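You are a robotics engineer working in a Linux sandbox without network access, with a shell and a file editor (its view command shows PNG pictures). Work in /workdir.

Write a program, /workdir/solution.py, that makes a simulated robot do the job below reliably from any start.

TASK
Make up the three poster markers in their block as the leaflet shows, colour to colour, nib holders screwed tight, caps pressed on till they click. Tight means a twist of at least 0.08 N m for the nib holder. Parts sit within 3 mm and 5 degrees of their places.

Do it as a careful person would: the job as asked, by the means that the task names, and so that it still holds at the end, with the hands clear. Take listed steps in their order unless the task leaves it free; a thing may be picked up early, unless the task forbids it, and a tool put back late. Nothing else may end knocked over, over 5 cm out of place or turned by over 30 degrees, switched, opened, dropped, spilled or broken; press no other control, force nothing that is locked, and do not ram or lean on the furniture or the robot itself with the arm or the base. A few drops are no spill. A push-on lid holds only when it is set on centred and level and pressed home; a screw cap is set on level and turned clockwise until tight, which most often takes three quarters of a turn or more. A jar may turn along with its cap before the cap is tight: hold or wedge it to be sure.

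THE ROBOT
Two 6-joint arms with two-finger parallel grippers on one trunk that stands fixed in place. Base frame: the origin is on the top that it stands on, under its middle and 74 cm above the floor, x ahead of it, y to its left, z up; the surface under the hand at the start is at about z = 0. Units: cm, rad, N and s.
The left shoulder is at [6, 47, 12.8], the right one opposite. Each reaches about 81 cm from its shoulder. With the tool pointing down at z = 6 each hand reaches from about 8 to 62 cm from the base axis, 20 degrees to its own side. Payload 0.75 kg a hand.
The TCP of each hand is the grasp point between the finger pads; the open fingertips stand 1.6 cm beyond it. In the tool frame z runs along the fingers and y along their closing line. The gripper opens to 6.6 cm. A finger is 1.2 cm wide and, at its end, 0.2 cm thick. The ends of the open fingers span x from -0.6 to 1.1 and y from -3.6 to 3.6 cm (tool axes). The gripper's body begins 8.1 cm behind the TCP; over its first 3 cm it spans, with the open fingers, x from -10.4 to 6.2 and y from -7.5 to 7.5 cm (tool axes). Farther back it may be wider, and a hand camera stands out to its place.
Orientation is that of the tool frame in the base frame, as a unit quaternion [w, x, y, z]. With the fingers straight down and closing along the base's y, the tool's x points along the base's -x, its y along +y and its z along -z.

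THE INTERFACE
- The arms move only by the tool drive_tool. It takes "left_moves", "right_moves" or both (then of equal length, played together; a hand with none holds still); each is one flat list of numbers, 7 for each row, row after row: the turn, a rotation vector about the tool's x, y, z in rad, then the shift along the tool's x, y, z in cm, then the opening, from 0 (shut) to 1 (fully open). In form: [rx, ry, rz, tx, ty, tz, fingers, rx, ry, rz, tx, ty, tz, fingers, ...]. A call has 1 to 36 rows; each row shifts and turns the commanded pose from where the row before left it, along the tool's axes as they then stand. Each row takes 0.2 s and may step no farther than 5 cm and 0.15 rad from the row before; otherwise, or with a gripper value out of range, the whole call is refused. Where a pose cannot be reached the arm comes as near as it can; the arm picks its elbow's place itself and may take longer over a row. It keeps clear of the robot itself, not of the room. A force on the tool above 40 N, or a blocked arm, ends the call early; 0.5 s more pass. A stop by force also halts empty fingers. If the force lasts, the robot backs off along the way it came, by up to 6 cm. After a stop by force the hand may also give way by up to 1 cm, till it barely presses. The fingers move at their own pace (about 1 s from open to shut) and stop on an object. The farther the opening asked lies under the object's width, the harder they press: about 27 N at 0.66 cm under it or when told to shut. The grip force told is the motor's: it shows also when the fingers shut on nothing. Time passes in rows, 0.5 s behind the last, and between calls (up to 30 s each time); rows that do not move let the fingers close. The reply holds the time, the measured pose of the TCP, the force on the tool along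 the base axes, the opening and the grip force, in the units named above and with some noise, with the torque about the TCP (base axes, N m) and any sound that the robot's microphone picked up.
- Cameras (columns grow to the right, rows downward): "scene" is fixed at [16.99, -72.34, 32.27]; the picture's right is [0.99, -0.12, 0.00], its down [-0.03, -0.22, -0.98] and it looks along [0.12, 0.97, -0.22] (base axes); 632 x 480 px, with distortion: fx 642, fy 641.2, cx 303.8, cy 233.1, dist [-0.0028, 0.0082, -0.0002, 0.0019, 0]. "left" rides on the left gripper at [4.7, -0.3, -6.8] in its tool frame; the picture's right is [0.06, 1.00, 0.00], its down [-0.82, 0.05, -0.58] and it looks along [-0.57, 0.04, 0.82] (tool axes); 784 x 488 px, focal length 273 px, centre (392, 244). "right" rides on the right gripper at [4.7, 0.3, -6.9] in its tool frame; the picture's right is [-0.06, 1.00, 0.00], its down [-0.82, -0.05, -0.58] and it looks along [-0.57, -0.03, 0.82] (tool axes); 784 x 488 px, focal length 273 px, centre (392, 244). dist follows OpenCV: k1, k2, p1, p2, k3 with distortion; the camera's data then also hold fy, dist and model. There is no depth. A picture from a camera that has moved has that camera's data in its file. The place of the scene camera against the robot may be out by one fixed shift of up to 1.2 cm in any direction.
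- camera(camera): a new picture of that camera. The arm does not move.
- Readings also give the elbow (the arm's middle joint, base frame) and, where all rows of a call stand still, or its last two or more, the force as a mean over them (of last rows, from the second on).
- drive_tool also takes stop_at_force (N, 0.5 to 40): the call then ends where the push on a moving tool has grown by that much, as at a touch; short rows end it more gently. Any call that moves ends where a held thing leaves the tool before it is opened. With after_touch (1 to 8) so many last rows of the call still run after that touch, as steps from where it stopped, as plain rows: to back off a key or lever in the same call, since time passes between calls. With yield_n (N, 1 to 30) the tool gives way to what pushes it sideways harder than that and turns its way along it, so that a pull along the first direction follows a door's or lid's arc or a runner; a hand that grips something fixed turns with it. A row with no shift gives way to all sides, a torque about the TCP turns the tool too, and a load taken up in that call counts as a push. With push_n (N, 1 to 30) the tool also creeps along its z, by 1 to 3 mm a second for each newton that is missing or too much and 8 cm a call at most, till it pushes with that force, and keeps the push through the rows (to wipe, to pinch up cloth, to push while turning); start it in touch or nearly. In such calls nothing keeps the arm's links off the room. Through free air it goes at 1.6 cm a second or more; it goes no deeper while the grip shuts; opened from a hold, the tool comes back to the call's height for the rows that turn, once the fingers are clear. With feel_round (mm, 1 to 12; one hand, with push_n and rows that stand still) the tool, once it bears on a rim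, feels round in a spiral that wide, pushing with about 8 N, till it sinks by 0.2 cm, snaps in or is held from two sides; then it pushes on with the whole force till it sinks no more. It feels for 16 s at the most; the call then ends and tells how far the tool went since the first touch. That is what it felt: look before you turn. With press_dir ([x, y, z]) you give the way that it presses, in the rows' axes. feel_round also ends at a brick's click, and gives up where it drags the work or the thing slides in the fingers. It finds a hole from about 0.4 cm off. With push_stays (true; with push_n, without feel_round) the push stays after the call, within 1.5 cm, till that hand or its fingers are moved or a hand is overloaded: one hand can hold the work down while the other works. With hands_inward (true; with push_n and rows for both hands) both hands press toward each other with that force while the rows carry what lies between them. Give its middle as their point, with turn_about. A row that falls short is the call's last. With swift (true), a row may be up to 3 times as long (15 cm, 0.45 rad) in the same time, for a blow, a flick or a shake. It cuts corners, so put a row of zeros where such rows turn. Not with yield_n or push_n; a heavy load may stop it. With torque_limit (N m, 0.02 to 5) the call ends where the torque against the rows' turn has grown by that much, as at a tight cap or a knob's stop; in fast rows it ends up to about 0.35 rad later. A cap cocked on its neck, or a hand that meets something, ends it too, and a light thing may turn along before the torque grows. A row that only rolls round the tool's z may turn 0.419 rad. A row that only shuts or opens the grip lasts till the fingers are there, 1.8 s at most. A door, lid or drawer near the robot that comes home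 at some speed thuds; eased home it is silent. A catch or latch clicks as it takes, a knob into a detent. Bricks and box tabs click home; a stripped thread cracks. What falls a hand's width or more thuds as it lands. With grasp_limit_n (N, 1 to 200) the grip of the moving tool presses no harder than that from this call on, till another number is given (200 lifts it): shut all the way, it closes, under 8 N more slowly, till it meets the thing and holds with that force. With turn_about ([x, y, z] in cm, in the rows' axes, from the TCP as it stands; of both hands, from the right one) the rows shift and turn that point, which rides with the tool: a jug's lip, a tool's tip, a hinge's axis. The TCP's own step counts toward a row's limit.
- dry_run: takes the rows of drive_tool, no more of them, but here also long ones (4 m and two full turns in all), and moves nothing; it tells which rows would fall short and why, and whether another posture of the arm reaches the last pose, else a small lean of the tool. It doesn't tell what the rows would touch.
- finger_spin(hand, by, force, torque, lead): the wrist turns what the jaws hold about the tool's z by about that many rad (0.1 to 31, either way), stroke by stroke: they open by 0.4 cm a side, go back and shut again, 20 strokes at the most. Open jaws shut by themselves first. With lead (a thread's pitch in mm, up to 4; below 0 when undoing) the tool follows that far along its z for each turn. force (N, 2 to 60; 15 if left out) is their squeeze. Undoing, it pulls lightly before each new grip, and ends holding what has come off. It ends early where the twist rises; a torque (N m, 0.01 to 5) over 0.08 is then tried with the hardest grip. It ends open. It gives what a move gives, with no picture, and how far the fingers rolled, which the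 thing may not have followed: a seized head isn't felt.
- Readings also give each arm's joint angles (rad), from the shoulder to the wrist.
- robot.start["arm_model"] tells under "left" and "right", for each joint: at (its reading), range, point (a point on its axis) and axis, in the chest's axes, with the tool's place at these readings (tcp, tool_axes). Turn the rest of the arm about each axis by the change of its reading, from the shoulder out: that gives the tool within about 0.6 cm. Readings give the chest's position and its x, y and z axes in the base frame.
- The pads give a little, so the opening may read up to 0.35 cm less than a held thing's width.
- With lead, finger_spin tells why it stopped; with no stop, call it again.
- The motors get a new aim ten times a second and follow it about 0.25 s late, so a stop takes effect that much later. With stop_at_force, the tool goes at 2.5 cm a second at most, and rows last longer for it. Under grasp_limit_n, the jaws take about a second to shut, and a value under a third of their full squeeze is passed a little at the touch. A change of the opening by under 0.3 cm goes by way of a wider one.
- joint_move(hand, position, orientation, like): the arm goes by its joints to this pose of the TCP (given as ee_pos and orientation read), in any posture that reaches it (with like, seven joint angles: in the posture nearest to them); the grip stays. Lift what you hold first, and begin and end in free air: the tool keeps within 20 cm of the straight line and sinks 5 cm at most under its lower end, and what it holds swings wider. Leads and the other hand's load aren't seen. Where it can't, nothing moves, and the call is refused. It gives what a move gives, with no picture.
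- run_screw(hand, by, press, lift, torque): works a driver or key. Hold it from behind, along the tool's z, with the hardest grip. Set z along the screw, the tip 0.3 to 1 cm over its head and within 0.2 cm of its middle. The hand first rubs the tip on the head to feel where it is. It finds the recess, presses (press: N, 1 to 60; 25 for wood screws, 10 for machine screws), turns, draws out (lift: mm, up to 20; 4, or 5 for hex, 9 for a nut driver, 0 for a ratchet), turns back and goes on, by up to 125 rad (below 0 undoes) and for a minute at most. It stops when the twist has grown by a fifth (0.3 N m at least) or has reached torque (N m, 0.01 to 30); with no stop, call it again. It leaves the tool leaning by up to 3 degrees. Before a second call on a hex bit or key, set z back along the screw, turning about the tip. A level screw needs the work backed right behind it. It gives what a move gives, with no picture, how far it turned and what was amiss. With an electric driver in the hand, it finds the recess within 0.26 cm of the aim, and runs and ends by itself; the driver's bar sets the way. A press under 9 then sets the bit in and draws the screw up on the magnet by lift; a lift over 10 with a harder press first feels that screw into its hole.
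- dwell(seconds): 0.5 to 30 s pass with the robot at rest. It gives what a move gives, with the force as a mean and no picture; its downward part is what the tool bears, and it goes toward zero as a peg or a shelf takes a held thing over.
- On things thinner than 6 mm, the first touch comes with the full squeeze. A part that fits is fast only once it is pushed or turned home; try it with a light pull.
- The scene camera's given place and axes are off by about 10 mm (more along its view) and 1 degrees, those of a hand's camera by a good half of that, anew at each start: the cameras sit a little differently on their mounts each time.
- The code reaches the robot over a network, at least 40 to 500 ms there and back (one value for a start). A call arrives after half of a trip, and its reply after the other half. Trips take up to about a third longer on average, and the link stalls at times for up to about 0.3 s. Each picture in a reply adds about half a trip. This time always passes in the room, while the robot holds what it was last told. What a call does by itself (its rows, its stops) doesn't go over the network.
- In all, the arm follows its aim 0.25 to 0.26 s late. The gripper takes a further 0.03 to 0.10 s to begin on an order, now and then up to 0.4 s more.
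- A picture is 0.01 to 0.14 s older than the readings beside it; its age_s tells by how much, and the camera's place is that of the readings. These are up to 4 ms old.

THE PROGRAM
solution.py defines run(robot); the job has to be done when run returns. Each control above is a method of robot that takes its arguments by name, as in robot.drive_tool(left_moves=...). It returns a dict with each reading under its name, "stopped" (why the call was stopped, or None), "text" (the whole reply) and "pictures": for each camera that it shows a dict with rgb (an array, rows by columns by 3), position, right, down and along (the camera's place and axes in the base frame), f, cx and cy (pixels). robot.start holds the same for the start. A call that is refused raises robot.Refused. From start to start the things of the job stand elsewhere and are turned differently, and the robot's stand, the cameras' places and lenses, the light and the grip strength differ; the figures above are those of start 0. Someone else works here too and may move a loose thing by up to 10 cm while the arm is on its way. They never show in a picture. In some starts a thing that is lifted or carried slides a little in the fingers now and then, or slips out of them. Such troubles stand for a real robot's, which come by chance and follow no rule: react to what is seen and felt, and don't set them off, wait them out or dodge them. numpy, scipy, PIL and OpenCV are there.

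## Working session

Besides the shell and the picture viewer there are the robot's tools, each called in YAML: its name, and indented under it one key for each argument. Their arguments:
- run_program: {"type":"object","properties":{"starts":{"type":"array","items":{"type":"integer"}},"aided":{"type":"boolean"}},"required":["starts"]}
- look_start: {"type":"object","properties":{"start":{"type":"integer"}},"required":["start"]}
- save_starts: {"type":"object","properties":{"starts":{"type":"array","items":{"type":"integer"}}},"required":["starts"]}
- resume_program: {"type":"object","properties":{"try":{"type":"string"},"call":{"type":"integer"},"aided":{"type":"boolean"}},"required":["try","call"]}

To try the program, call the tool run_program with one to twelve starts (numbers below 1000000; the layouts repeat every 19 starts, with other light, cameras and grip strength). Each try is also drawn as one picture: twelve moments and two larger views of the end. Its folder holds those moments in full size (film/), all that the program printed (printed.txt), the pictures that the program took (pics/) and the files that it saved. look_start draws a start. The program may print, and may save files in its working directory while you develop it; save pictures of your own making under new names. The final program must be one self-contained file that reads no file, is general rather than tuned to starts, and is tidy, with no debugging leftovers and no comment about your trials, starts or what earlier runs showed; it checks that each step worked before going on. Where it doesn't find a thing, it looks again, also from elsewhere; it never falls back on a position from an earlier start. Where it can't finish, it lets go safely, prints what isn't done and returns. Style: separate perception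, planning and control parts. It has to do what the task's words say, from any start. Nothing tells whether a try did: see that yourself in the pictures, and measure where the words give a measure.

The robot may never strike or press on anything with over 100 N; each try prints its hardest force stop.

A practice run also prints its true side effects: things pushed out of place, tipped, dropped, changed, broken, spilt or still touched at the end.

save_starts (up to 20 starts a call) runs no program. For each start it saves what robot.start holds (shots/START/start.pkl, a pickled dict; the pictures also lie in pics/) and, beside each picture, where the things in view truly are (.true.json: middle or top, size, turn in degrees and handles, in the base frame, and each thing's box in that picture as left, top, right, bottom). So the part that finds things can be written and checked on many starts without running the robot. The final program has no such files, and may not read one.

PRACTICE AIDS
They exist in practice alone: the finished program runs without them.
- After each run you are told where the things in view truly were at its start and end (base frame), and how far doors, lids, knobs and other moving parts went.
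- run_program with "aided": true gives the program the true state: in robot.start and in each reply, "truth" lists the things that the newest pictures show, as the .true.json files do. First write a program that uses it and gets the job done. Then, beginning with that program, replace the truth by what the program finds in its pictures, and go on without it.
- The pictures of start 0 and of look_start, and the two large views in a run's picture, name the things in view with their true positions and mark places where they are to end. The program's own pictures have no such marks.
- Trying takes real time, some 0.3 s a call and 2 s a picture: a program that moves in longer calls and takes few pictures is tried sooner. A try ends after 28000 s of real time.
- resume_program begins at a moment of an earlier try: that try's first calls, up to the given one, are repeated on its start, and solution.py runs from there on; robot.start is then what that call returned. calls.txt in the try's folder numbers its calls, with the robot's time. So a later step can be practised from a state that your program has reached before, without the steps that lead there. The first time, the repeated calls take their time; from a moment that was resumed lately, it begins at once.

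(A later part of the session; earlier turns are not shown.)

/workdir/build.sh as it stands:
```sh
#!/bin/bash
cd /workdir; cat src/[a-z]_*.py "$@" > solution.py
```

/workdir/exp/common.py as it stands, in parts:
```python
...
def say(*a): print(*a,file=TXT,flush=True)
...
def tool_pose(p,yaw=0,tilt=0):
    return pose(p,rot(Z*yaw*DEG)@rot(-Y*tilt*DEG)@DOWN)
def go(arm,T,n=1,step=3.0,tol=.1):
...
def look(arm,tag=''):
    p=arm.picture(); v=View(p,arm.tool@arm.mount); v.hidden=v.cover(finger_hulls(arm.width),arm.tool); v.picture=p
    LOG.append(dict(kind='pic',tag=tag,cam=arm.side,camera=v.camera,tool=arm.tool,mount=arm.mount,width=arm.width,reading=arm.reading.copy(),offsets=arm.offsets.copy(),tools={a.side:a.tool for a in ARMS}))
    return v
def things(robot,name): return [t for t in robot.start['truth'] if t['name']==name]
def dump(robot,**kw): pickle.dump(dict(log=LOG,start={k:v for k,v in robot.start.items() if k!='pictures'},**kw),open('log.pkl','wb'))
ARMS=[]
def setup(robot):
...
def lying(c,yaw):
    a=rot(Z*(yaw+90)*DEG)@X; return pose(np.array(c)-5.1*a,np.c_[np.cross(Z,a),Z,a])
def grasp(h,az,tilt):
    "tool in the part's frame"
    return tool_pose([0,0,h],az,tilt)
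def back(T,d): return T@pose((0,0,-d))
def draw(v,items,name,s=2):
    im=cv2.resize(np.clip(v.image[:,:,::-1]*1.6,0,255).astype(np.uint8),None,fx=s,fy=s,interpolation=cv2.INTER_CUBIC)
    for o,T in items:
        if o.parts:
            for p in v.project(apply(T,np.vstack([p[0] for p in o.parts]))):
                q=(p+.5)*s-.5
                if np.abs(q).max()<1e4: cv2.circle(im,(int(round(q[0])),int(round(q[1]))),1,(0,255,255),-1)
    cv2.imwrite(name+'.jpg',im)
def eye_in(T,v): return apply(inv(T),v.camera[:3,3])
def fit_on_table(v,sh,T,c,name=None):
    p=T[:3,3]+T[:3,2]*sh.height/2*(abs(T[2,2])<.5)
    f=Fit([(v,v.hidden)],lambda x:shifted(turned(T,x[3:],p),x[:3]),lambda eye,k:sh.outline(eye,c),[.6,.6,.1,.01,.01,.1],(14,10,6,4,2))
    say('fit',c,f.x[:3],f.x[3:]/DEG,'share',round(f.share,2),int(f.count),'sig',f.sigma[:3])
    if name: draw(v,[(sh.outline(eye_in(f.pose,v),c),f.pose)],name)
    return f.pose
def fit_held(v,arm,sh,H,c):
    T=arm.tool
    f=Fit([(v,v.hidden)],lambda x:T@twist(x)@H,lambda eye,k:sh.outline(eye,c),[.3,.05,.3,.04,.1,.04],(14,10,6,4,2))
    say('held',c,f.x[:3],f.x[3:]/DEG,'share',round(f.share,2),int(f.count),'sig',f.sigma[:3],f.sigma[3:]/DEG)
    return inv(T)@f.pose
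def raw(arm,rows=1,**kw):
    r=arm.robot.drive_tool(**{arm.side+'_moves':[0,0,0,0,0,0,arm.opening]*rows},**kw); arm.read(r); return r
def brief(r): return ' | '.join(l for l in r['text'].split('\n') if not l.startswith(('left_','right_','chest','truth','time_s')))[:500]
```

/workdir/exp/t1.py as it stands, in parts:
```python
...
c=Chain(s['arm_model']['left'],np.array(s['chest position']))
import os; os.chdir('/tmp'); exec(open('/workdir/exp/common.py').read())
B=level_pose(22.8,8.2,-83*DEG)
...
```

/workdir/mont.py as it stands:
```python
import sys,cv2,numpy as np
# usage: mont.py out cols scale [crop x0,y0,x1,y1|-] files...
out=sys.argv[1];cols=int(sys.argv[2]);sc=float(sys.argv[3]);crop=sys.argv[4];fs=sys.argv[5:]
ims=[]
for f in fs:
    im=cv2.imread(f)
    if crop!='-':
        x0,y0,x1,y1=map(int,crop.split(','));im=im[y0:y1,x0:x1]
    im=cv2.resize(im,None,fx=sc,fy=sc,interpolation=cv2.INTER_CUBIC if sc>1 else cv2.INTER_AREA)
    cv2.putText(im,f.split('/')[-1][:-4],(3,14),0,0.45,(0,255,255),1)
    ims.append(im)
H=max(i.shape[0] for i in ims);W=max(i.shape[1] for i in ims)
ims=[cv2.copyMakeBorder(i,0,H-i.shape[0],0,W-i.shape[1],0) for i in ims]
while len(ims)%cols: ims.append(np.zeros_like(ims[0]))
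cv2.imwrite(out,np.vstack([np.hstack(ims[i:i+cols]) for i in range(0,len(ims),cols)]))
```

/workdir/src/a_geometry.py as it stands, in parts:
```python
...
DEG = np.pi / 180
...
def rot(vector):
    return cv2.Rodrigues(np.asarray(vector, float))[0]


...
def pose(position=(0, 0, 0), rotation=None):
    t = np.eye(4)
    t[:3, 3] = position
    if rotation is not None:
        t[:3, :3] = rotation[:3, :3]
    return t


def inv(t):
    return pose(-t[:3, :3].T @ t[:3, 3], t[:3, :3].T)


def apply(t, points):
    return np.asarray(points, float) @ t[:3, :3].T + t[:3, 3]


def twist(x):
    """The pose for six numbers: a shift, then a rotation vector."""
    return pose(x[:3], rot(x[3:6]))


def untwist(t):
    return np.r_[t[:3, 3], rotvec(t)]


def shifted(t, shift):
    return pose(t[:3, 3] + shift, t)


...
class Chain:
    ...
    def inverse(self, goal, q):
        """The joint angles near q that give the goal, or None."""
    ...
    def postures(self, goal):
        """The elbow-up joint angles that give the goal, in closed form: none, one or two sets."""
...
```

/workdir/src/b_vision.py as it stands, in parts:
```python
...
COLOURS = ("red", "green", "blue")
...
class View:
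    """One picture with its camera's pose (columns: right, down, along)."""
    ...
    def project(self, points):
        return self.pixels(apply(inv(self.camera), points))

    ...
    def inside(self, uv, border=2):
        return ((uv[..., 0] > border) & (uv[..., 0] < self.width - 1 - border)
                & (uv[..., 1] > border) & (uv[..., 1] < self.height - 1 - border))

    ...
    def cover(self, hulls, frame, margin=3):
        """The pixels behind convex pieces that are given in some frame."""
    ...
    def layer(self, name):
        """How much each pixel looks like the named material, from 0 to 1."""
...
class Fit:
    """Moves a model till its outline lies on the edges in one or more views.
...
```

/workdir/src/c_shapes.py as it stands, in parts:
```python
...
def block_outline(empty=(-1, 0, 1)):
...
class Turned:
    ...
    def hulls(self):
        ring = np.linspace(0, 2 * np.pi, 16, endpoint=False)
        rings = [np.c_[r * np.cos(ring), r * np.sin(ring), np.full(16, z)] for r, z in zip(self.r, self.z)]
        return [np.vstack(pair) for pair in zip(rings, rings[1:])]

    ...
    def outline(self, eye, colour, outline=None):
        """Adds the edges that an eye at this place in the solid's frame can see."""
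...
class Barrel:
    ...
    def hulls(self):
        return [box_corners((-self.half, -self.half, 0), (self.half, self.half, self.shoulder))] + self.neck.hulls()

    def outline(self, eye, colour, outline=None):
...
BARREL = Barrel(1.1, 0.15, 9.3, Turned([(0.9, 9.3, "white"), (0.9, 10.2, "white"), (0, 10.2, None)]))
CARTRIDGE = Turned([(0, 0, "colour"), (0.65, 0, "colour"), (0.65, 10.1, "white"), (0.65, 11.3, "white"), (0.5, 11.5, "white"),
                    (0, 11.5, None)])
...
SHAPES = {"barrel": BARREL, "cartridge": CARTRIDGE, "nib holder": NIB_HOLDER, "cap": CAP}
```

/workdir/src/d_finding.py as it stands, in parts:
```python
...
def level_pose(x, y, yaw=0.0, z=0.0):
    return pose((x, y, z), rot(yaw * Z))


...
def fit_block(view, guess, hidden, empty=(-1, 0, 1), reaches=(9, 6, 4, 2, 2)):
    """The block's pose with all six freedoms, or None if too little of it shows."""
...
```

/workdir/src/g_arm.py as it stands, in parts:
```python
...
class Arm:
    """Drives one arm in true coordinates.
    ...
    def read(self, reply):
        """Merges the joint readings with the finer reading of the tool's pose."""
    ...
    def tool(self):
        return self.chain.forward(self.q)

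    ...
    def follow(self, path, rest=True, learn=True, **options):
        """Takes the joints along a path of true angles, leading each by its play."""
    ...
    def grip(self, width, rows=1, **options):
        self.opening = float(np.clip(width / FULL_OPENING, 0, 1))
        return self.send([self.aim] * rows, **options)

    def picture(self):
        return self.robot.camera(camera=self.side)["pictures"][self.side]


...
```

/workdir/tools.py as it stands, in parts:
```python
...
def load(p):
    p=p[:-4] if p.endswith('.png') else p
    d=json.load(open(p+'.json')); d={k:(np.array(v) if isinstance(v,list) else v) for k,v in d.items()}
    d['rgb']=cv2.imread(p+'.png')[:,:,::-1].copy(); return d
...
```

View /workdir/runs/009_start26/film.png

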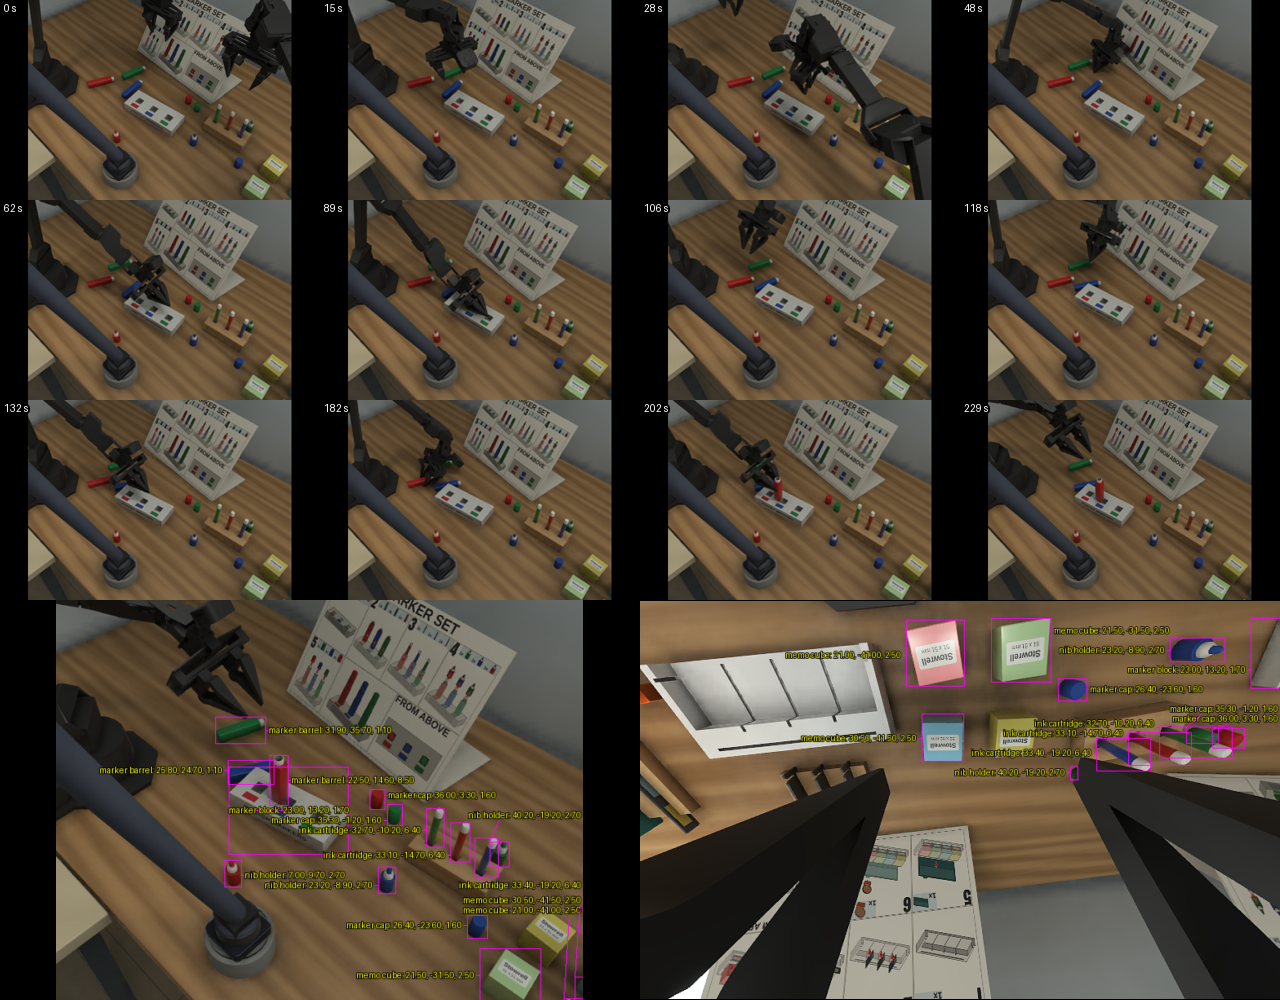

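```bash
cd /workdir && sed -n '88,200p' runs/009_start26/log.txt | sed 's/play \[[^]]*\]//' | cut -c1-230; R=runs/009_start26; python3 mont.py view/m.png 2 .5 - $R/pre_red.jpg $R/held_red.jpg $R/aim0_red.jpg $R/aim0_green.jpg
```

```text
fit red [0.24 0.04 0.02] [ 0.02  0.05 -0.04] share 0.96 54 sig [0.02 0.01 0.03]
left go 0 [22.62 32.53  3.27] err [ 0.12  0.07 -0.07] [ 0.1  -0.14 -0.  ]  F [ 0.9 -0.5 -0.6] 
left go 0 [21.71 32.95  1.54] err [0.14 0.06 0.19] [-0.08  0.05  0.11]  F [-2.2  1.8  7. ] 
left go 1 [21.71 32.95  1.54] err [0.15 0.03 0.17] [ 0.26 -0.29  0.23]  F [ 6.4  0.7 10.2] 
grip 2.08 33.6 [5.7 0.  9.1] left joints allow a turn about the tool's z of: [3.142, -2.793] | stops so far: 2, the hardest at 57 N
left go 0 [21.71 32.95 15.54] err [ 0.   -0.21 -0.18] [ 0.09 -0.09  0.16]  F [ 2.9 -2.1  0.8] 
held red [-0.09  0.09  0.19] [-0.08 -1.05 -0.33] share 0.94 36 sig [0.04 0.01 0.02] [1.12 0.57 0.67]
q [ 0.64 -0.1   2.03  0.1   1.72  0.2 ] [ 0.81 -0.44  2.42  1.2   0.57 -1.5 ]
q [ 0.82 -0.44  2.42  1.2   0.57 -1.51] None
left go 0 [22.12 15.38 11.26] err [ 0.11  0.05 -0.09] [0.39 0.33 0.14]  F [ 3.9 -1.8 -3.2] 
left go 1 [22.12 15.38 11.26] err [-0.11  0.1  -0.09] [0.17 0.18 0.07]  F [ 1.1 -0.7 -3.3] 
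held red [0.03 0.   0.03] [ 0.14 -0.29  0.02] share 0.89 34 sig [0.06 0.01 0.03] [1.37 0.92 0.86]
block None
rel [-0.13  0.09  0.88] [-0.1   0.22 -0.06]
left go 0 [22.11 15.39 10.7 ] err [-0.09  0.1  -0.18] [ 0.27 -0.03  0.  ]  F [ 1.8  0.6 -3.1] 
left go 1 [22.11 15.39 10.7 ] err [ 0.01 -0.05  0.28] [-0.48 -0.39 -0.18]  F [-0.5 -1.1  1.1] 
left go 2 [22.11 15.39 10.7 ] err [-0.19  0.09 -0.26] [ 0.18  0.33 -0.22]  F [ 1.  -0.8 -3.8] 
held red [-0. -0.  0.] [ 0.04 -0.    0.05] share 0.88 33 sig [0.07 0.01 0.03] [1.44 0.9  0.89]
block None
rel [-0.21  0.13  0.14] [ 0.22  0.29 -0.28]
left go 0 [22.11 15.4  10.69] err [-0.02  0.02  0.12] [-0.24 -0.36  0.08]  F [-4.2  1.2  0.5] 
left go 1 [22.11 15.4  10.69] err [-0.03 -0.03 -0.09] [ 0.27  0.31 -0.18]  F [-2.1 -1.  -3.3] 
left go 2 [22.11 15.4  10.69] err [ 0.03 -0.03 -0.04] [-0.04 -0.14  0.22]  F [ 1.4 -0.7 -3.9] 
rel [ 0.05 -0.04  0.36] [-0.06 -0.13  0.22]
left joints allow a turn about the tool's z of: [0.698, -5.411] | the left tool went since the first touch: [0.09, -0.05, -0.04] | stops so far: 2, the hardest at 57 N
after [ 0.38 -0.59  0.13] [-1.67 -0.49 -0.51] [-4.2  2.7  7.6]
held red [-0.09 -0.    0.01] [-0.21  1.68 -0.21] share 0.86 33 sig [0.06 0.01 0.03] [1.45 0.84 0.87]
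after [ 0.38 -0.44  0.18] [ 0.01 -0.42 -0.21] [-4.2  2.7  7.6]
left joints allow a turn about the tool's z of: [0.698, -5.411] | stops so far: 2, the hardest at 57 N
left go 0 [21.93 19.38 12.35] err [-0.3   0.18 -0.97] [1.38 0.77 0.73]  F [-3.1  1.9 -1. ] 
left go 0 [21.63 19.57 23.38] err [-0.28 -0.02 -0.38] [ 0.62 -0.35  0.2 ]  F [-4.8  1.9 -1.4] 
```

View /workdir/view/m.png

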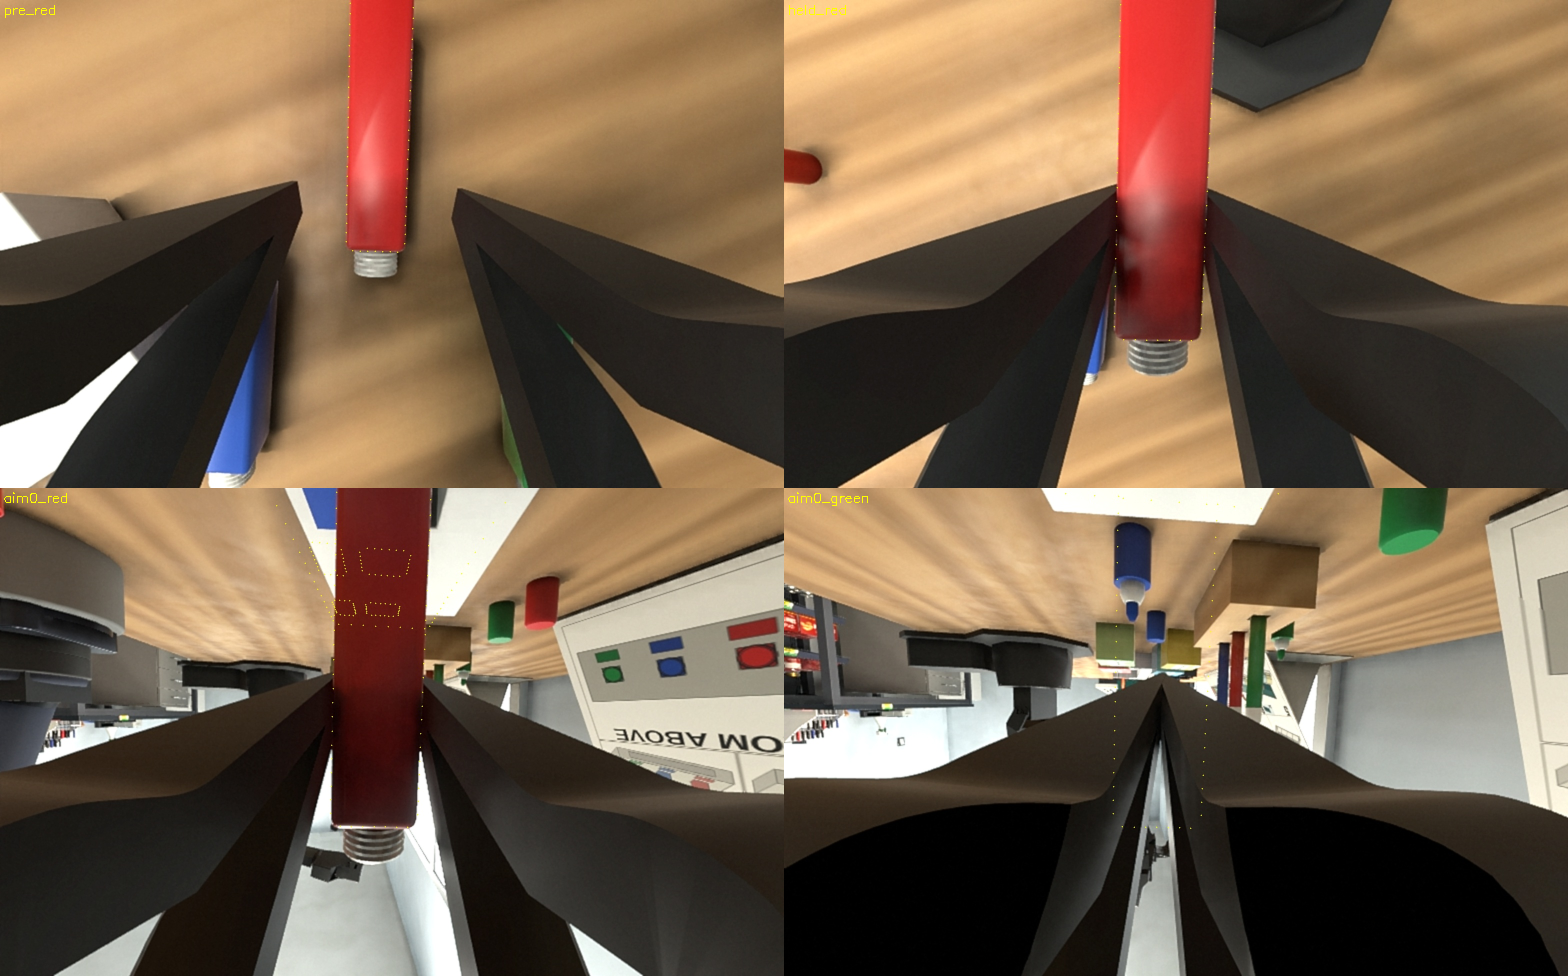

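```bash
cd /workdir
python3 - <<'E'
s=open('exp/common.py').read()
s=s.replace("p=arm.picture(); v=View(p,arm.tool@arm.mount);","r=arm.robot.camera(camera=arm.side); p=r['pictures'][arm.side]; v=View(p,arm.tool@arm.mount); v.truth=r.get('truth');")
s+='''
TRUE={'barrel':'marker barrel','cartridge':'ink cartridge','nib holder':'nib holder','cap':'marker cap'}
def true_pose(v,kind,c):
    best=None
    for t in v.truth:
        if t['name']!=TRUE[kind]: continue
        x0,y0,x1,y1=[max(int(k),0) for k in t['box']]
        if x1<=x0 or y1<=y0: continue
        sc={k:v.layer(k)[y0:y1,x0:x1].mean() for k in COLOURS}
        if max(sc,key=sc.get)==c and (best is None or sc[c]>best[0]): best=sc[c],t
    t=best[1]; say('true',t)
    return lying(t['centre'],t['yaw']) if t['tilt']>45 else pose((*t['centre'][:2],t['foot_top_z'][0]))
def jgo(a,T,branch=None):
    P=a.chain.postures(T); assert P,('no posture',T)
    q=a.chain.inverse(T,min(P,key=lambda p:np.abs(p-a.q).sum()) if branch is None else P[branch])
    a.follow([a.q+(q-a.q)*k/10 for k in range(1,11)]); say('jgo',T[:3,3],q,a.q-q,a.reply['stopped'] or '')
def rel(a,S,H,tag='rel'):
    e=untwist(inv(S)@a.tool@H); say(tag,e[:3],e[3:]/DEG,'F',a.force,'w',a.width); return e
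def pick(a,kind,c,near,G,opening,up=14,lift=None,**kw):
    sh=SHAPES[kind]; a.opening=opening/6.6
    jgo(a,shifted(near@G,Z*(up+4)))
    P=true_pose(look(a,'find'),kind,c); P=P if kind=='barrel' else pose(P[:3,3],near); T=P@G
    go(a,shifted(back(T,4.5),Z*8)); go(a,back(T,4.5))
    v=look(a,'pre'); P2=fit_on_table(v,sh,P,c,'pre_%s_%s'%(kind[:3],c)); P=P2 if kind=='barrel' else pose(P2[:3,3],P); T=P@G
    go(a,back(T,2)); go(a,T,2,tol=.15)
    H=inv(a.tool)@P
    a.grip(0,1,**kw); say('grip',a.width,a.reply[a.side+'_grasp_force'],a.force); assert a.width>.8
    go(a,shifted(T,Z*up),step=2)
    v=look(a,'held'); H=fit_held(v,a,sh,H,c); draw(v,[(sh.outline(eye_in(a.tool@H,v),c),a.tool@H)],'held_%s_%s'%(kind[:3],c))
    return H
def down(a): return [float(x) for x in a.tool[:3,:3].T@-Z]
'''
s=s.replace("if not l.startswith(('left_','right_','chest','truth','time_s'))","if not l.startswith(('left_','right_','chest','truth','time_s','left joints','right joints'))")
open('exp/common.py','w').write(s)
E
cat > exp/e7.py <<'E'
def run(robot):
  try:
    L,R,B=setup(robot)
    a=L; done=[]
    for (c,slot,ctr,yaw) in (('green',1,(32.5,28.4,1.1),-102),('blue',0,(25.8,22.0,1.1),-84),('red',-1,(20,33.6,1.1),-115)):
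        G=grasp(4.8,-90,55)@pose((-.3,0,-1.0))
        H=pick(a,'barrel',c,lying(ctr,yaw),G,4.5)
        S=B@pose((slot*6.2,0,3.4),rot(Z*90*DEG))
        jgo(a,shifted(S,Z*10)@inv(H))
        for k,T in enumerate((shifted(back(S@inv(H),5),Z*1),shifted(S,Z*1.2)@inv(H))):
            go(a,T)
            v=look(a,'aim'); H=fit_held(v,a,BARREL,H,c)
            hid=v.hidden|v.cover(BARREL.hulls(),a.tool@H)
            for s in range(slot+1,2): hid|=v.cover(BARREL.hulls(),B@pose((s*6.2,0,.6)))
            f=fit_block(v,B,hid,range(-1,slot+1)); say('block',f and (untwist(inv(B)@f.pose),f.share,f.count,f.sigma))
            if f and f.sigma[:2].max()<.1: S=f.pose@pose((slot*6.2,0,3.4),rot(Z*90*DEG))
            draw(v,[(BARREL.outline(eye_in(a.tool@H,v),c),a.tool@H),(block_outline(),f.pose if f else B)],'aim%d_'%k+c)
        go(a,shifted(S,Z*.4)@inv(H),3,tol=.1); rel(a,S,H)
        r=raw(a,4,push_n=6,feel_round=4,press_dir=down(a)); say(brief(r)); rel(a,S,H,'after')
        a.aim=a.reading.copy()
        v=look(a,'in'); H=fit_held(v,a,BARREL,H,c); e=rel(a,S,H,'after')
        a.grip(3.6,1); say(brief(a.reply)); rel(a,S,H,'open')
        go(a,shifted(back(a.tool,5),Z)); look(a,'done'); go(a,shifted(a.tool,Z*12))
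        if e[2]>-2: break
    jgo(a,tool_pose([22,28,24]))
    go(a,tool_pose([22,8,20],-90)); look(a,'top')
    go(a,tool_pose([22,12,14],-90,30)); look(a,'top')
    jgo(a,tool_pose([22,38,24]))
  finally: dump(robot)
E
./build.sh exp/common.py exp/e7.py
```

```text
(no output)
```

run_program:
  starts: [26]
  aided: true

```text
start 26: the program crashed; ended at 41 s after 17 calls; force stops 0; side effects: none; picture: runs/010_start26/film.png
truly, at the start (base frame, cm): marker block middle [22.8, 8.2, 1.7], turned -83.0 degrees; marker barrel middle [20.0, 33.6, 1.1], turned -115.0 degrees; ink cartridge middle [33.1, -14.7, 6.4], turned -86.0 degrees; marker barrel middle [25.8, 22.0, 1.1], turned -84.0 degrees; ink cartridge middle [33.4, -19.2, 6.4], turned -86.0 degrees; marker barrel middle [32.5, 28.4, 1.1], turned -102.0 degrees; ink cartridge middle [32.7, -10.2, 6.4], turned -86.0 degrees; nib holder middle [7.0, 9.7, 2.7], turned -151.0 degrees; marker cap middle [36.0, 3.3, 1.6], turned -167.0 degrees; nib holder middle [23.2, -8.9, 2.7], turned -66.0 degrees; marker cap middle [26.4, -23.6, 1.6], turned 154.0 degrees; nib holder middle [40.2, -19.2, 2.7], turned -16.0 degrees; marker cap middle [35.3, -1.2, 1.6], turned -9.0 degrees; marker leaflet middle [51.9, 16.7, 13.3], turned -95.0 degrees; cartridge holder middle [33.1, -14.7, 2.0], turned -86.0 degrees; memo cube middle [31.0, -32.0, 2.5], turned -94.0 degrees
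truly, at the end (base frame, cm): marker block middle [22.8, 8.2, 1.7], turned -83.0 degrees; marker barrel middle [20.0, 33.6, 1.1], turned -115.0 degrees; ink cartridge middle [33.1, -14.7, 6.4], turned -86.0 degrees; marker barrel middle [25.8, 22.0, 1.1], turned -84.0 degrees; ink cartridge middle [33.4, -19.2, 6.4], turned -86.0 degrees; marker barrel middle [32.5, 28.4, 1.1], turned -102.0 degrees; ink cartridge middle [32.7, -10.2, 6.4], turned -86.0 degrees; nib holder middle [7.0, 9.7, 2.7], turned -151.0 degrees; marker cap middle [36.0, 3.3, 1.6], turned -167.0 degrees; nib holder middle [23.2, -8.9, 2.7], turned -66.0 degrees; marker cap middle [26.4, -23.6, 1.6], turned 154.0 degrees; nib holder middle [40.2, -19.2, 2.7], turned -16.0 degrees; marker cap middle [35.3, -1.2, 1.6], turned -9.0 degrees; marker leaflet middle [51.9, 16.7, 13.3], turned -95.0 degrees; memo cube middle [21.0, -41.0, 2.5], turned -85.0 degrees; memo cube middle [30.5, -41.5, 2.5], turned -96.0 degrees
Traceback (most recent call last):
  File "solution.py", line 886, in run
    H=pick(a,'barrel',c,lying(ctr,yaw),G,4.5)
  File "solution.py", line 870, in pick
    P=true_pose(look(a,'find'),kind,c); P=P if kind=='barrel' else pose(P[:3,3],near); T=P@G
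  File "solution.py", line 855, in true_pose
    x0,y0,x1,y1=[max(int(k),0) for k in t['box']]
                                        ~^^^^^^^
KeyError: 'box'
```

```bash
cd /workdir && R=$(ls -d runs/* | tail -1); sed -n '19,200p' $R/log.txt | sed 's/play \[[^]]*\]//' | grep -v '^true' | cut -c1-200; tail -5 $R/printed.txt
```

```text
jgo [33.01 28.29 19.75] [0.5  0.28 1.43 0.19 2.02 0.33] [-0.    0.01  0.    0.01 -0.   -0.  ] 
    P=true_pose(look(a,'find'),kind,c); P=P if kind=='barrel' else pose(P[:3,3],near); T=P@G
  File "solution.py", line 855, in true_pose
    x0,y0,x1,y1=[max(int(k),0) for k in t['box']]
                                        ~^^^^^^^
KeyError: 'box'
```

```bash
cd /workdir && python3 - <<'E'
s=open('exp/common.py').read()
old=s[s.index("        x0,y0,x1,y1=[max"):s.index("        if max(sc,key")]
s=s.replace(old,'''        uv=v.project(np.array([t['centre']]))[0]
        if not v.inside(uv,4): continue
        x0,y0=uv.astype(int)-3
        sc={k:v.layer(k)[y0:y0+7,x0:x0+7].mean() for k in COLOURS}
''')
s=s.replace("    t=best[1]; say('true',t)","    if best is None: say(v.truth)\n    t=best[1]; say('true',t)")
open('exp/common.py','w').write(s)
E
./build.sh exp/common.py exp/e7.py
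cat > last.sh <<'E'
#!/bin/bash
# last.sh [from line] : tail of the newest run's log
R=$(ls -d /workdir/runs/* | tail -1); echo $R; sed -n "${1:-19},\$p" $R/log.txt | sed 's/play \[[^]]*\]//; s/  */ /g' | grep -v '^true' | cut -c1-${2:-200}
E
chmod +x last.sh
```

```text
(no output)
```

run_program:
  starts: [26]
  aided: true

```text
start 26: the program ran to its end; ended at 98 s after 43 calls; force stops 1, the hardest at 40 N; side effects: none; picture: runs/011_start26/film.png
truly, at the start (base frame, cm): marker block middle [22.8, 8.2, 1.7], turned -83.0 degrees; marker barrel middle [20.0, 33.6, 1.1], turned -115.0 degrees; ink cartridge middle [33.1, -14.7, 6.4], turned -86.0 degrees; marker barrel middle [25.8, 22.0, 1.1], turned -84.0 degrees; ink cartridge middle [33.4, -19.2, 6.4], turned -86.0 degrees; marker barrel middle [32.5, 28.4, 1.1], turned -102.0 degrees; ink cartridge middle [32.7, -10.2, 6.4], turned -86.0 degrees; nib holder middle [7.0, 9.7, 2.7], turned -151.0 degrees; marker cap middle [36.0, 3.3, 1.6], turned -167.0 degrees; nib holder middle [23.2, -8.9, 2.7], turned -66.0 degrees; marker cap middle [26.4, -23.6, 1.6], turned 154.0 degrees; nib holder middle [40.2, -19.2, 2.7], turned -16.0 degrees; marker cap middle [35.3, -1.2, 1.6], turned -9.0 degrees; marker leaflet middle [51.9, 16.7, 13.3], turned -95.0 degrees; cartridge holder middle [33.1, -14.7, 2.0], turned -86.0 degrees; memo cube middle [31.0, -32.0, 2.5], turned -94.0 degrees
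truly, at the end (base frame, cm): marker block middle [22.8, 8.2, 1.7], turned -83.0 degrees; marker barrel middle [20.0, 33.6, 1.1], turned -115.0 degrees; ink cartridge middle [33.1, -14.7, 6.4], turned -86.0 degrees; marker barrel middle [25.8, 22.0, 1.1], turned -84.0 degrees; ink cartridge middle [33.4, -19.2, 6.4], turned -86.0 degrees; marker barrel middle [23.5, 2.0, 5.9], turned -173.0 degrees; ink cartridge middle [32.7, -10.2, 6.4], turned -86.0 degrees; nib holder middle [7.0, 9.7, 2.7], turned -151.0 degrees; marker cap middle [36.0, 3.3, 1.6], turned -167.0 degrees; nib holder middle [23.2, -8.9, 2.7], turned -66.0 degrees; marker cap middle [26.4, -23.6, 1.6], turned 154.0 degrees; nib holder middle [40.2, -19.2, 2.7], turned -16.0 degrees; marker cap middle [35.3, -1.2, 1.6], turned -9.0 degrees; memo cube middle [21.0, -41.0, 2.5], turned -85.0 degrees; memo cube middle [30.5, -41.5, 2.5], turned -96.0 degrees; memo cube middle [21.5, -31.5, 2.5], turned -87.0 degrees
```

```bash
cd /workdir && ./last.sh
```

```text
/workdir/runs/011_start26
jgo [33.01 28.29 19.75] [0.5 0.28 1.43 0.19 2.02 0.33] [-0. 0.01 -0. 0. 0. -0. ] 
left go 0 [35.53 27.76 13.43] err [-0.01 -0.17 -0.16] [-0.04 0.45 -0.46] F [-6.5 2.9 -2.7] 
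left go 0 [35.53 27.76 5.43] err [0.1 0.06 4.35] [-0.13 0.53 -0.69] F [-5.4 2.4 -4.1] stopped in row 4 (left hand): the force on the tool passed its limit at 40 N (the readings are from after the stop
fit green [ 0.19 -0.06 0.04] [ 0.05 0.31 -0.79] share 0.97 64 sig [0.02 0.01 0.04]
left go 0 [34.32 27.97 3.42] err [ 0.19 -0.23 0.79] [-0.42 -0.82 0.01] F [-9.2 4.8 1.5] 
left go 0 [33.2 28.22 1.79] err [-0.01 -0.13 -0.03] [-0.05 -0.09 0.05] F [-5.3 2.2 -1.8] 
grip 2.08 32.9 [-3.5 1.9 -0.1]
left go 0 [33.2 28.22 15.79] err [ 0.18 0.01 -0.01] [0.28 0.37 0.24] F [ 7.3 -4.5 2.1] 
held green [-0.18 -0.13 0.12] [ 0.23 2.3 -0.04] share 0.94 47 sig [0.02 0. 0.01] [0.52 0.43 0.35]
jgo [23.6 3.06 18.95] [ 1.05 -0.05 2.08 1.17 0.36 -1.37] [ 0. -0. 0.01 -0.01 -0.01 0. ] 
left go 0 [23.1 7.24 12.65] err [-0.03 0.02 -0.41] [ 0.57 0.21 -0.2 ] F [ 1.2 -1.1 -2.7] 
held green [ 0.08 -0.01 0.16] [0.07 1.34 0.27] share 0.81 35 sig [0.04 0.01 0.01] [1.08 0.58 0.66]
block None
left go 0 [23.6 3.06 10.15] err [0.05 0.17 0.07] [ 0.24 -0.13 0.44] F [ 0.3 1. -1.7] 
held green [-0.02 -0. 0. ] [0.22 0.29 0.19] share 0.75 33 sig [0.04 0.01 0.01] [1.08 0.63 0.63]
block None
left go 0 [23.6 3.17 9.48] err [-0.03 0.06 -0.04] [ 0.33 -0.06 0.03] F [-2.2 4.5 -2.2] 
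rel [-0.02 0.1 0.36] [ 0.32 -0.1 0.03] F [-2.2 4.5 -2.2] w 2.08
the left tool went since the first touch: [-0.52, -0.16, -2.14] | stops so far: 1, the hardest at 40 N | stopped in row 4 (left hand): it sank and bears again, or is held from two sides; the commanded
after [-0.02 -0.68 -1.85] [-2.18 -2.65 -0.33] F [ 1.4 -1.8 -0.8] w 2.08
held green [ 0.11 0.02 -0.02] [-0.05 -0.87 -0.19] share 0.62 28 sig [0.04 0. 0.02] [1.01 0.56 0.63]
after [-0.02 -0.69 -1.91] [-3.05 -2.52 -0.21] F [ 1.4 -1.8 -0.8] w 2.08
stops so far: 1, the hardest at 40 N
open [-0.04 -0.69 -1.92] [-3.04 -2.5 -0.22] F [-0.4 0.3 -1.1] w 3.58
left go 0 [22.72 7.01 10.59] err [-0.07 0.16 -0.12] [ 0.06 0.21 -0.03] F [ 1.6 0.3 -0.7] 
left go 0 [22.65 7.16 22.47] err [ 0.06 0.12 -0. ] [-0.2 0.14 0.07] F [-1.9 0.8 0.2] 
jgo [22. 28. 24.] [ 0.87 -0.36 1.9 0. 1.6 0.87] [-0.01 -0.01 -0. 0. 0. 0. ] 
left go 0 [22. 8. 20.] err [ 0.08 -0.15 -0.49] [ 0.45 -0.04 -0.1 ] F [ 2.6 -7. 3.8] 
left go 0 [22. 12. 14.] err [-0.09 0.03 -0.22] [ 0.31 0.33 -0.33] F [ 1. -1.8 -0.8] 
jgo [22. 38. 24.] [ 0.51 -0.58 2.06 0. 1.67 0.51] [-0.01 -0.01 0.01 0.01 -0.01 -0.01] 
```

```bash
cd /workdir; R=runs/011_start26; ls $R/pics | grep png | tr '\n' ' '; ls $R/film; grep 'since the first' $R/log.txt; F=($(ls $R/pics/*left.png | tail -4)); python3 mont.py view/a.png 2 .5 - $R/aim0_green.jpg $R/aim1_green.jpg; python3 mont.py view/b.png 2 1 - ${F[@]}; python3 -c "
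import cv2,numpy as np
cv2.imwrite('view/m.png',np.vstack([cv2.imread('view/a.png'),cv2.imread('view/b.png')]))"
```

```text
000_left.png 000_right.png 000_scene.png 004_left.png 006_left.png 009_left.png 013_right.png 016_right.png 018_right.png 022_left.png 026_left.png 032_left.png 036_left.png 038_left.png 043_left.png 046_left.png 052_left.png 055_left.png 00_0s.png
01_7s.png
02_20s.png
03_28s.png
04_37s.png
05_48s.png
06_58s.png
07_74s.png
08_80s.png
09_85s.png
10_98s.png
11_98s.png
the left tool went since the first touch: [-0.52, -0.16, -2.14] | stops so far: 1, the hardest at 40 N | stopped in row 4 (left hand): it sank and bears again, or is held from two sides; the commanded pose is now the measured one
```

View /workdir/view/m.png

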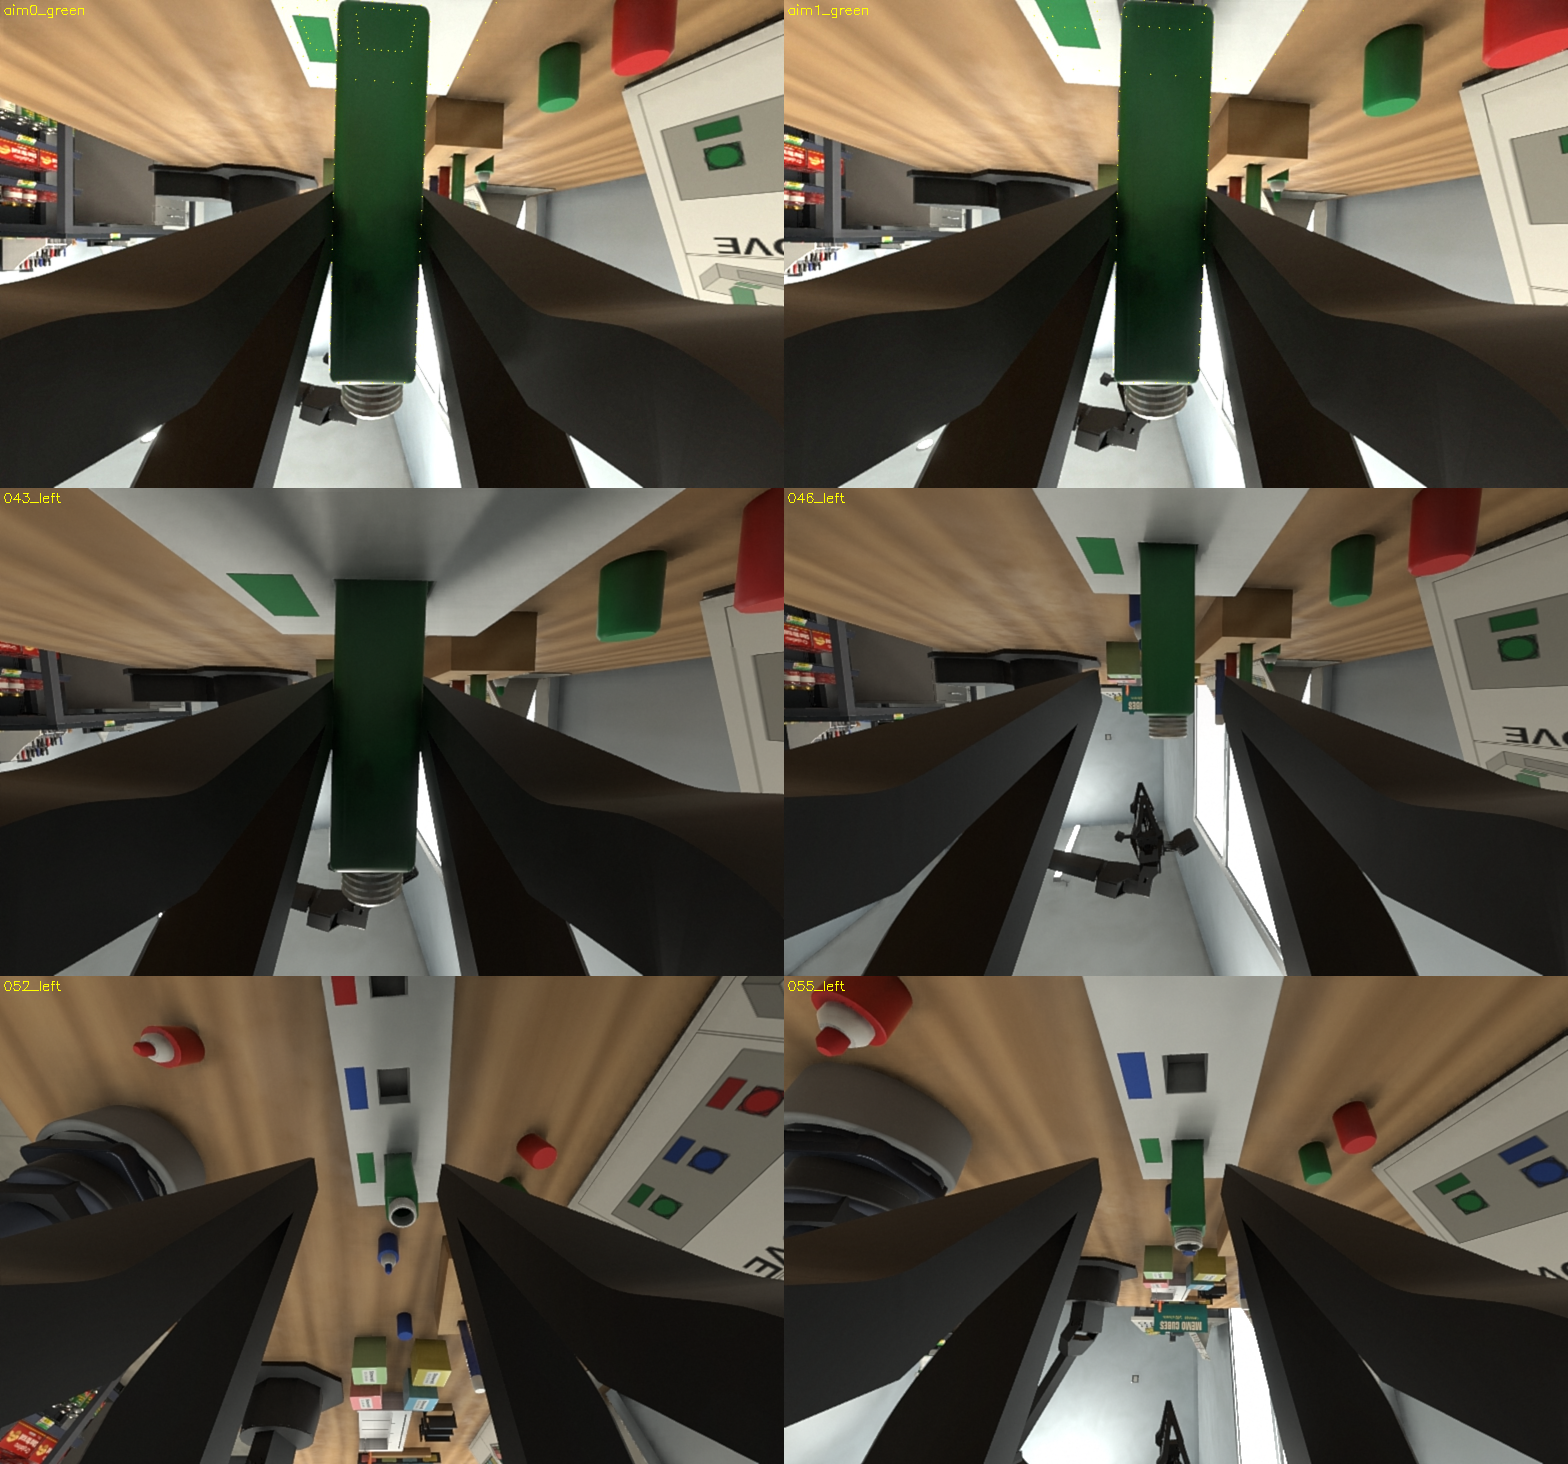

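```bash
cd /workdir && tail -3 runs/011_start26/calls.txt | cut -c1-150; cat >> exp/common.py <<'E'
def restore(robot,run,n):
    D=pickle.load(open('/workdir/runs/%s/log.pkl'%run,'rb'))
    class Fake: start=pickle.load(open('/workdir/shots/%d/start.pkl'%n,'rb'))
    Fake.start.update(D['start'])
    A=[]
    for s in ('left','right'):
        a=Arm(Fake,s); a.robot=robot; e=[e for e in D['log'] if e['kind']=='pic' and e['cam']==s][-1]
        a.mount=e['mount']; a.offsets=D.get('offsets',{}).get(s,e['offsets']); a.read(robot.start); a.aim=a.reading.copy(); a.opening=min(a.width/6.6,1); A.append(a)
    ARMS[:]=A
    return A
def fit_top(v,shape,T,c,hid,name=None,pivot=0.):
    f=Fit([(v,hid)],lambda x:T@pose((0,0,pivot))@twist(x)@pose((0,0,-pivot)),lambda eye,k:shape.outline(eye,c),[.4,.4,.2,.025,.025,.04],(12,8,5,3,2))
    say('top',c,f.x[:3],f.x[3:]/DEG,'share',round(f.share,2),int(f.count),'sig',f.sigma[:3],f.sigma[3:]/DEG)
    return f.pose
E
sed -i 's/^def dump(robot,\*\*kw): pickle.dump(dict(log=LOG,/def dump(robot,**kw): pickle.dump(dict(log=LOG,offsets={a.side:a.offsets for a in ARMS},/' exp/common.py
python3 - <<'E'
import pickle,numpy as np
D=pickle.load(open('/workdir/runs/011_start26/log.pkl','rb'))
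l=open('/workdir/runs/011_start26/log.txt').read().split('\n')[17]; print(l)
import re
v=[np.array(x.split(),float) for x in re.findall(r'\[([^\]]*)\]',l)[-2:]]
D['offsets']={'left':np.radians(v[0]),'right':np.radians(v[1])}
pickle.dump(D,open('/workdir/runs/011_start26/log.pkl','wb'))
E
cat > exp/e8.py <<'E'
def run(robot):
  try:
    L,R=restore(robot,'011_start26',7); a=R; c='green'
    B=level_pose(23.0,8.4,-83*DEG); M=B@pose((6.2,0,.8))
    G=grasp(10.9,60,0)@pose((-.3,0,-1.0))
    H=pick(a,'cartridge',c,pose((32.7,-10.2,.6)),G,3.0,up=12)
    S=pose(apply(M,10.2*Z),rot(Z*10*DEG))
    for k,T in enumerate((shifted(S,Z*1.5+X*2.5)@inv(H),shifted(S,Z*1.)@inv(H))):
        go(a,T)
        v=look(a,'aim'); H=fit_held(v,a,CARTRIDGE,H,c)
        M=fit_top(v,BARREL,M,c,v.hidden|v.cover(CARTRIDGE.hulls(),a.tool@H),pivot=10.2); S=pose(apply(M,10.2*Z),S)
        draw(v,[(CARTRIDGE.outline(eye_in(a.tool@H,v),c),a.tool@H),(BARREL.outline(eye_in(M,v),c),M)],'aim%d_'%k+c)
    go(a,shifted(S,Z*.4)@inv(H),3,tol=.1); rel(a,S,H); look(a,'last')
    r=raw(a,4,push_n=3,feel_round=4,press_dir=down(a)); say(brief(r)); e=rel(a,S,H,'after')
    a.aim=a.reading.copy(); look(a,'in')
    if e[2]<-1:
        for z in (-8,-9.6):
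            if e[2]>z: go(a,shifted(S,Z*z)@inv(H),step=1); rel(a,S,H)
        look(a,'in')
        a.grip(2.5,1); say(brief(a.reply)); rel(a,S,H,'open')
        go(a,shifted(a.tool,Z*6)); look(a,'done')
        go(a,tool_pose(S[:3,3]+[0,-3,3],90,50)); look(a,'side'); go(a,shifted(a.tool,Z*8))
  finally: dump(robot)
E
./build.sh exp/common.py exp/e8.py
```

```text
41 92.4 s drive_tool
42 92.7 s camera
43 98.0 s drive_tool
block [22.98  8.4   0.  ] -83.36694025541267 true [22.8, 8.2, 1.7] -83.0 mis [0.43 0.53 0.78 0.83 0.74 1.17] [ 0.57 -0.19 -0.08 -0.48 -1.03 -3.66] [-1.15 -0.24 -0.19  3.05  0.73  0.99]
```

resume_program:
  try: "011_start26"
  call: 56
  aided: true

```text
refused: call: 1 to 43 in that try
```

resume_program:
  try: "011_start26"
  call: 43
  aided: true

```text
start 26: the program crashed; ended at 102 s after 2 calls; force stops 1, the hardest at 40 N; side effects: none; picture: runs/012_start26/film.png
truly, at the start (base frame, cm): marker block middle [22.8, 8.2, 1.7], turned -83.0 degrees; marker barrel middle [20.0, 33.6, 1.1], turned -115.0 degrees; ink cartridge middle [33.1, -14.7, 6.4], turned -86.0 degrees; marker barrel middle [25.8, 22.0, 1.1], turned -84.0 degrees; ink cartridge middle [33.4, -19.2, 6.4], turned -86.0 degrees; marker barrel middle [32.5, 28.4, 1.1], turned -102.0 degrees; ink cartridge middle [32.7, -10.2, 6.4], turned -86.0 degrees; nib holder middle [7.0, 9.7, 2.7], turned -151.0 degrees; marker cap middle [36.0, 3.3, 1.6], turned -167.0 degrees; nib holder middle [23.2, -8.9, 2.7], turned -66.0 degrees; marker cap middle [26.4, -23.6, 1.6], turned 154.0 degrees; nib holder middle [40.2, -19.2, 2.7], turned -16.0 degrees; marker cap middle [35.3, -1.2, 1.6], turned -9.0 degrees; marker leaflet middle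 [51.9, 16.7, 13.3], turned -95.0 degrees; cartridge holder middle [33.1, -14.7, 2.0], turned -86.0 degrees; memo cube middle [31.0, -32.0, 2.5], turned -94.0 degrees
truly, at the end (base frame, cm): marker block middle [22.8, 8.2, 1.7], turned -83.0 degrees; marker barrel middle [20.0, 33.6, 1.1], turned -115.0 degrees; ink cartridge middle [33.1, -14.7, 6.4], turned -86.0 degrees; marker barrel middle [25.8, 22.0, 1.1], turned -84.0 degrees; ink cartridge middle [33.4, -19.2, 6.4], turned -86.0 degrees; marker barrel middle [23.5, 2.0, 5.9], turned -173.0 degrees; ink cartridge middle [32.7, -10.2, 6.4], turned -86.0 degrees; nib holder middle [7.0, 9.7, 2.7], turned -151.0 degrees; marker cap middle [36.0, 3.3, 1.6], turned -167.0 degrees; nib holder middle [23.2, -8.9, 2.7], turned -66.0 degrees; marker cap middle [26.4, -23.6, 1.6], turned 154.0 degrees; nib holder middle [40.2, -19.2, 2.7], turned -16.0 degrees; marker cap middle [35.3, -1.2, 1.6], turned -9.0 degrees; cartridge holder middle [33.1, -14.7, 2.0], turned -86.0 degrees; memo cube middle [31.0, -32.0, 2.5], turned -94.0 degrees; memo cube middle [21.5, -31.5, 2.5], turned -87.0 degrees
Traceback (most recent call last):
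  File "solution.py", line 901, in run
    H=pick(a,'cartridge',c,pose((32.7,-10.2,.6)),G,3.0,up=12)
  File "solution.py", line 872, in pick
    P=true_pose(look(a,'find'),kind,c); P=P if kind=='barrel' else pose(P[:3,3],near); T=P@G
  File "solution.py", line 861, in true_pose
    t=best[1]; say('true',t)
      ~~~~^^^
TypeError: 'NoneType' object is not subscriptable
```

```bash
cd /workdir && ./last.sh 1 260
```

```text
/workdir/runs/012_start26
jgo [32.85 -9.94 28.5 ] [ 0.94 0.42 0.78 0. 1.94 -0.1 ] [ 0.01 0.02 -0.01 -0.01 0.01 0. ] 
[{'name': 'marker block', 'centre': [22.8, 8.2, 1.7], 'size': [20.0, 8.0, 3.4], 'yaw': -83.0, 'tilt': 0, 'foot_top_z': [0.0, 3.4]}, {'name': 'marker barrel', 'centre': [20.0, 33.6, 1.1], 'size': [2.2, 2.2, 10.2], 'yaw': -115.0, 'tilt': 90, 'foot_top_z': [0.0, 
```

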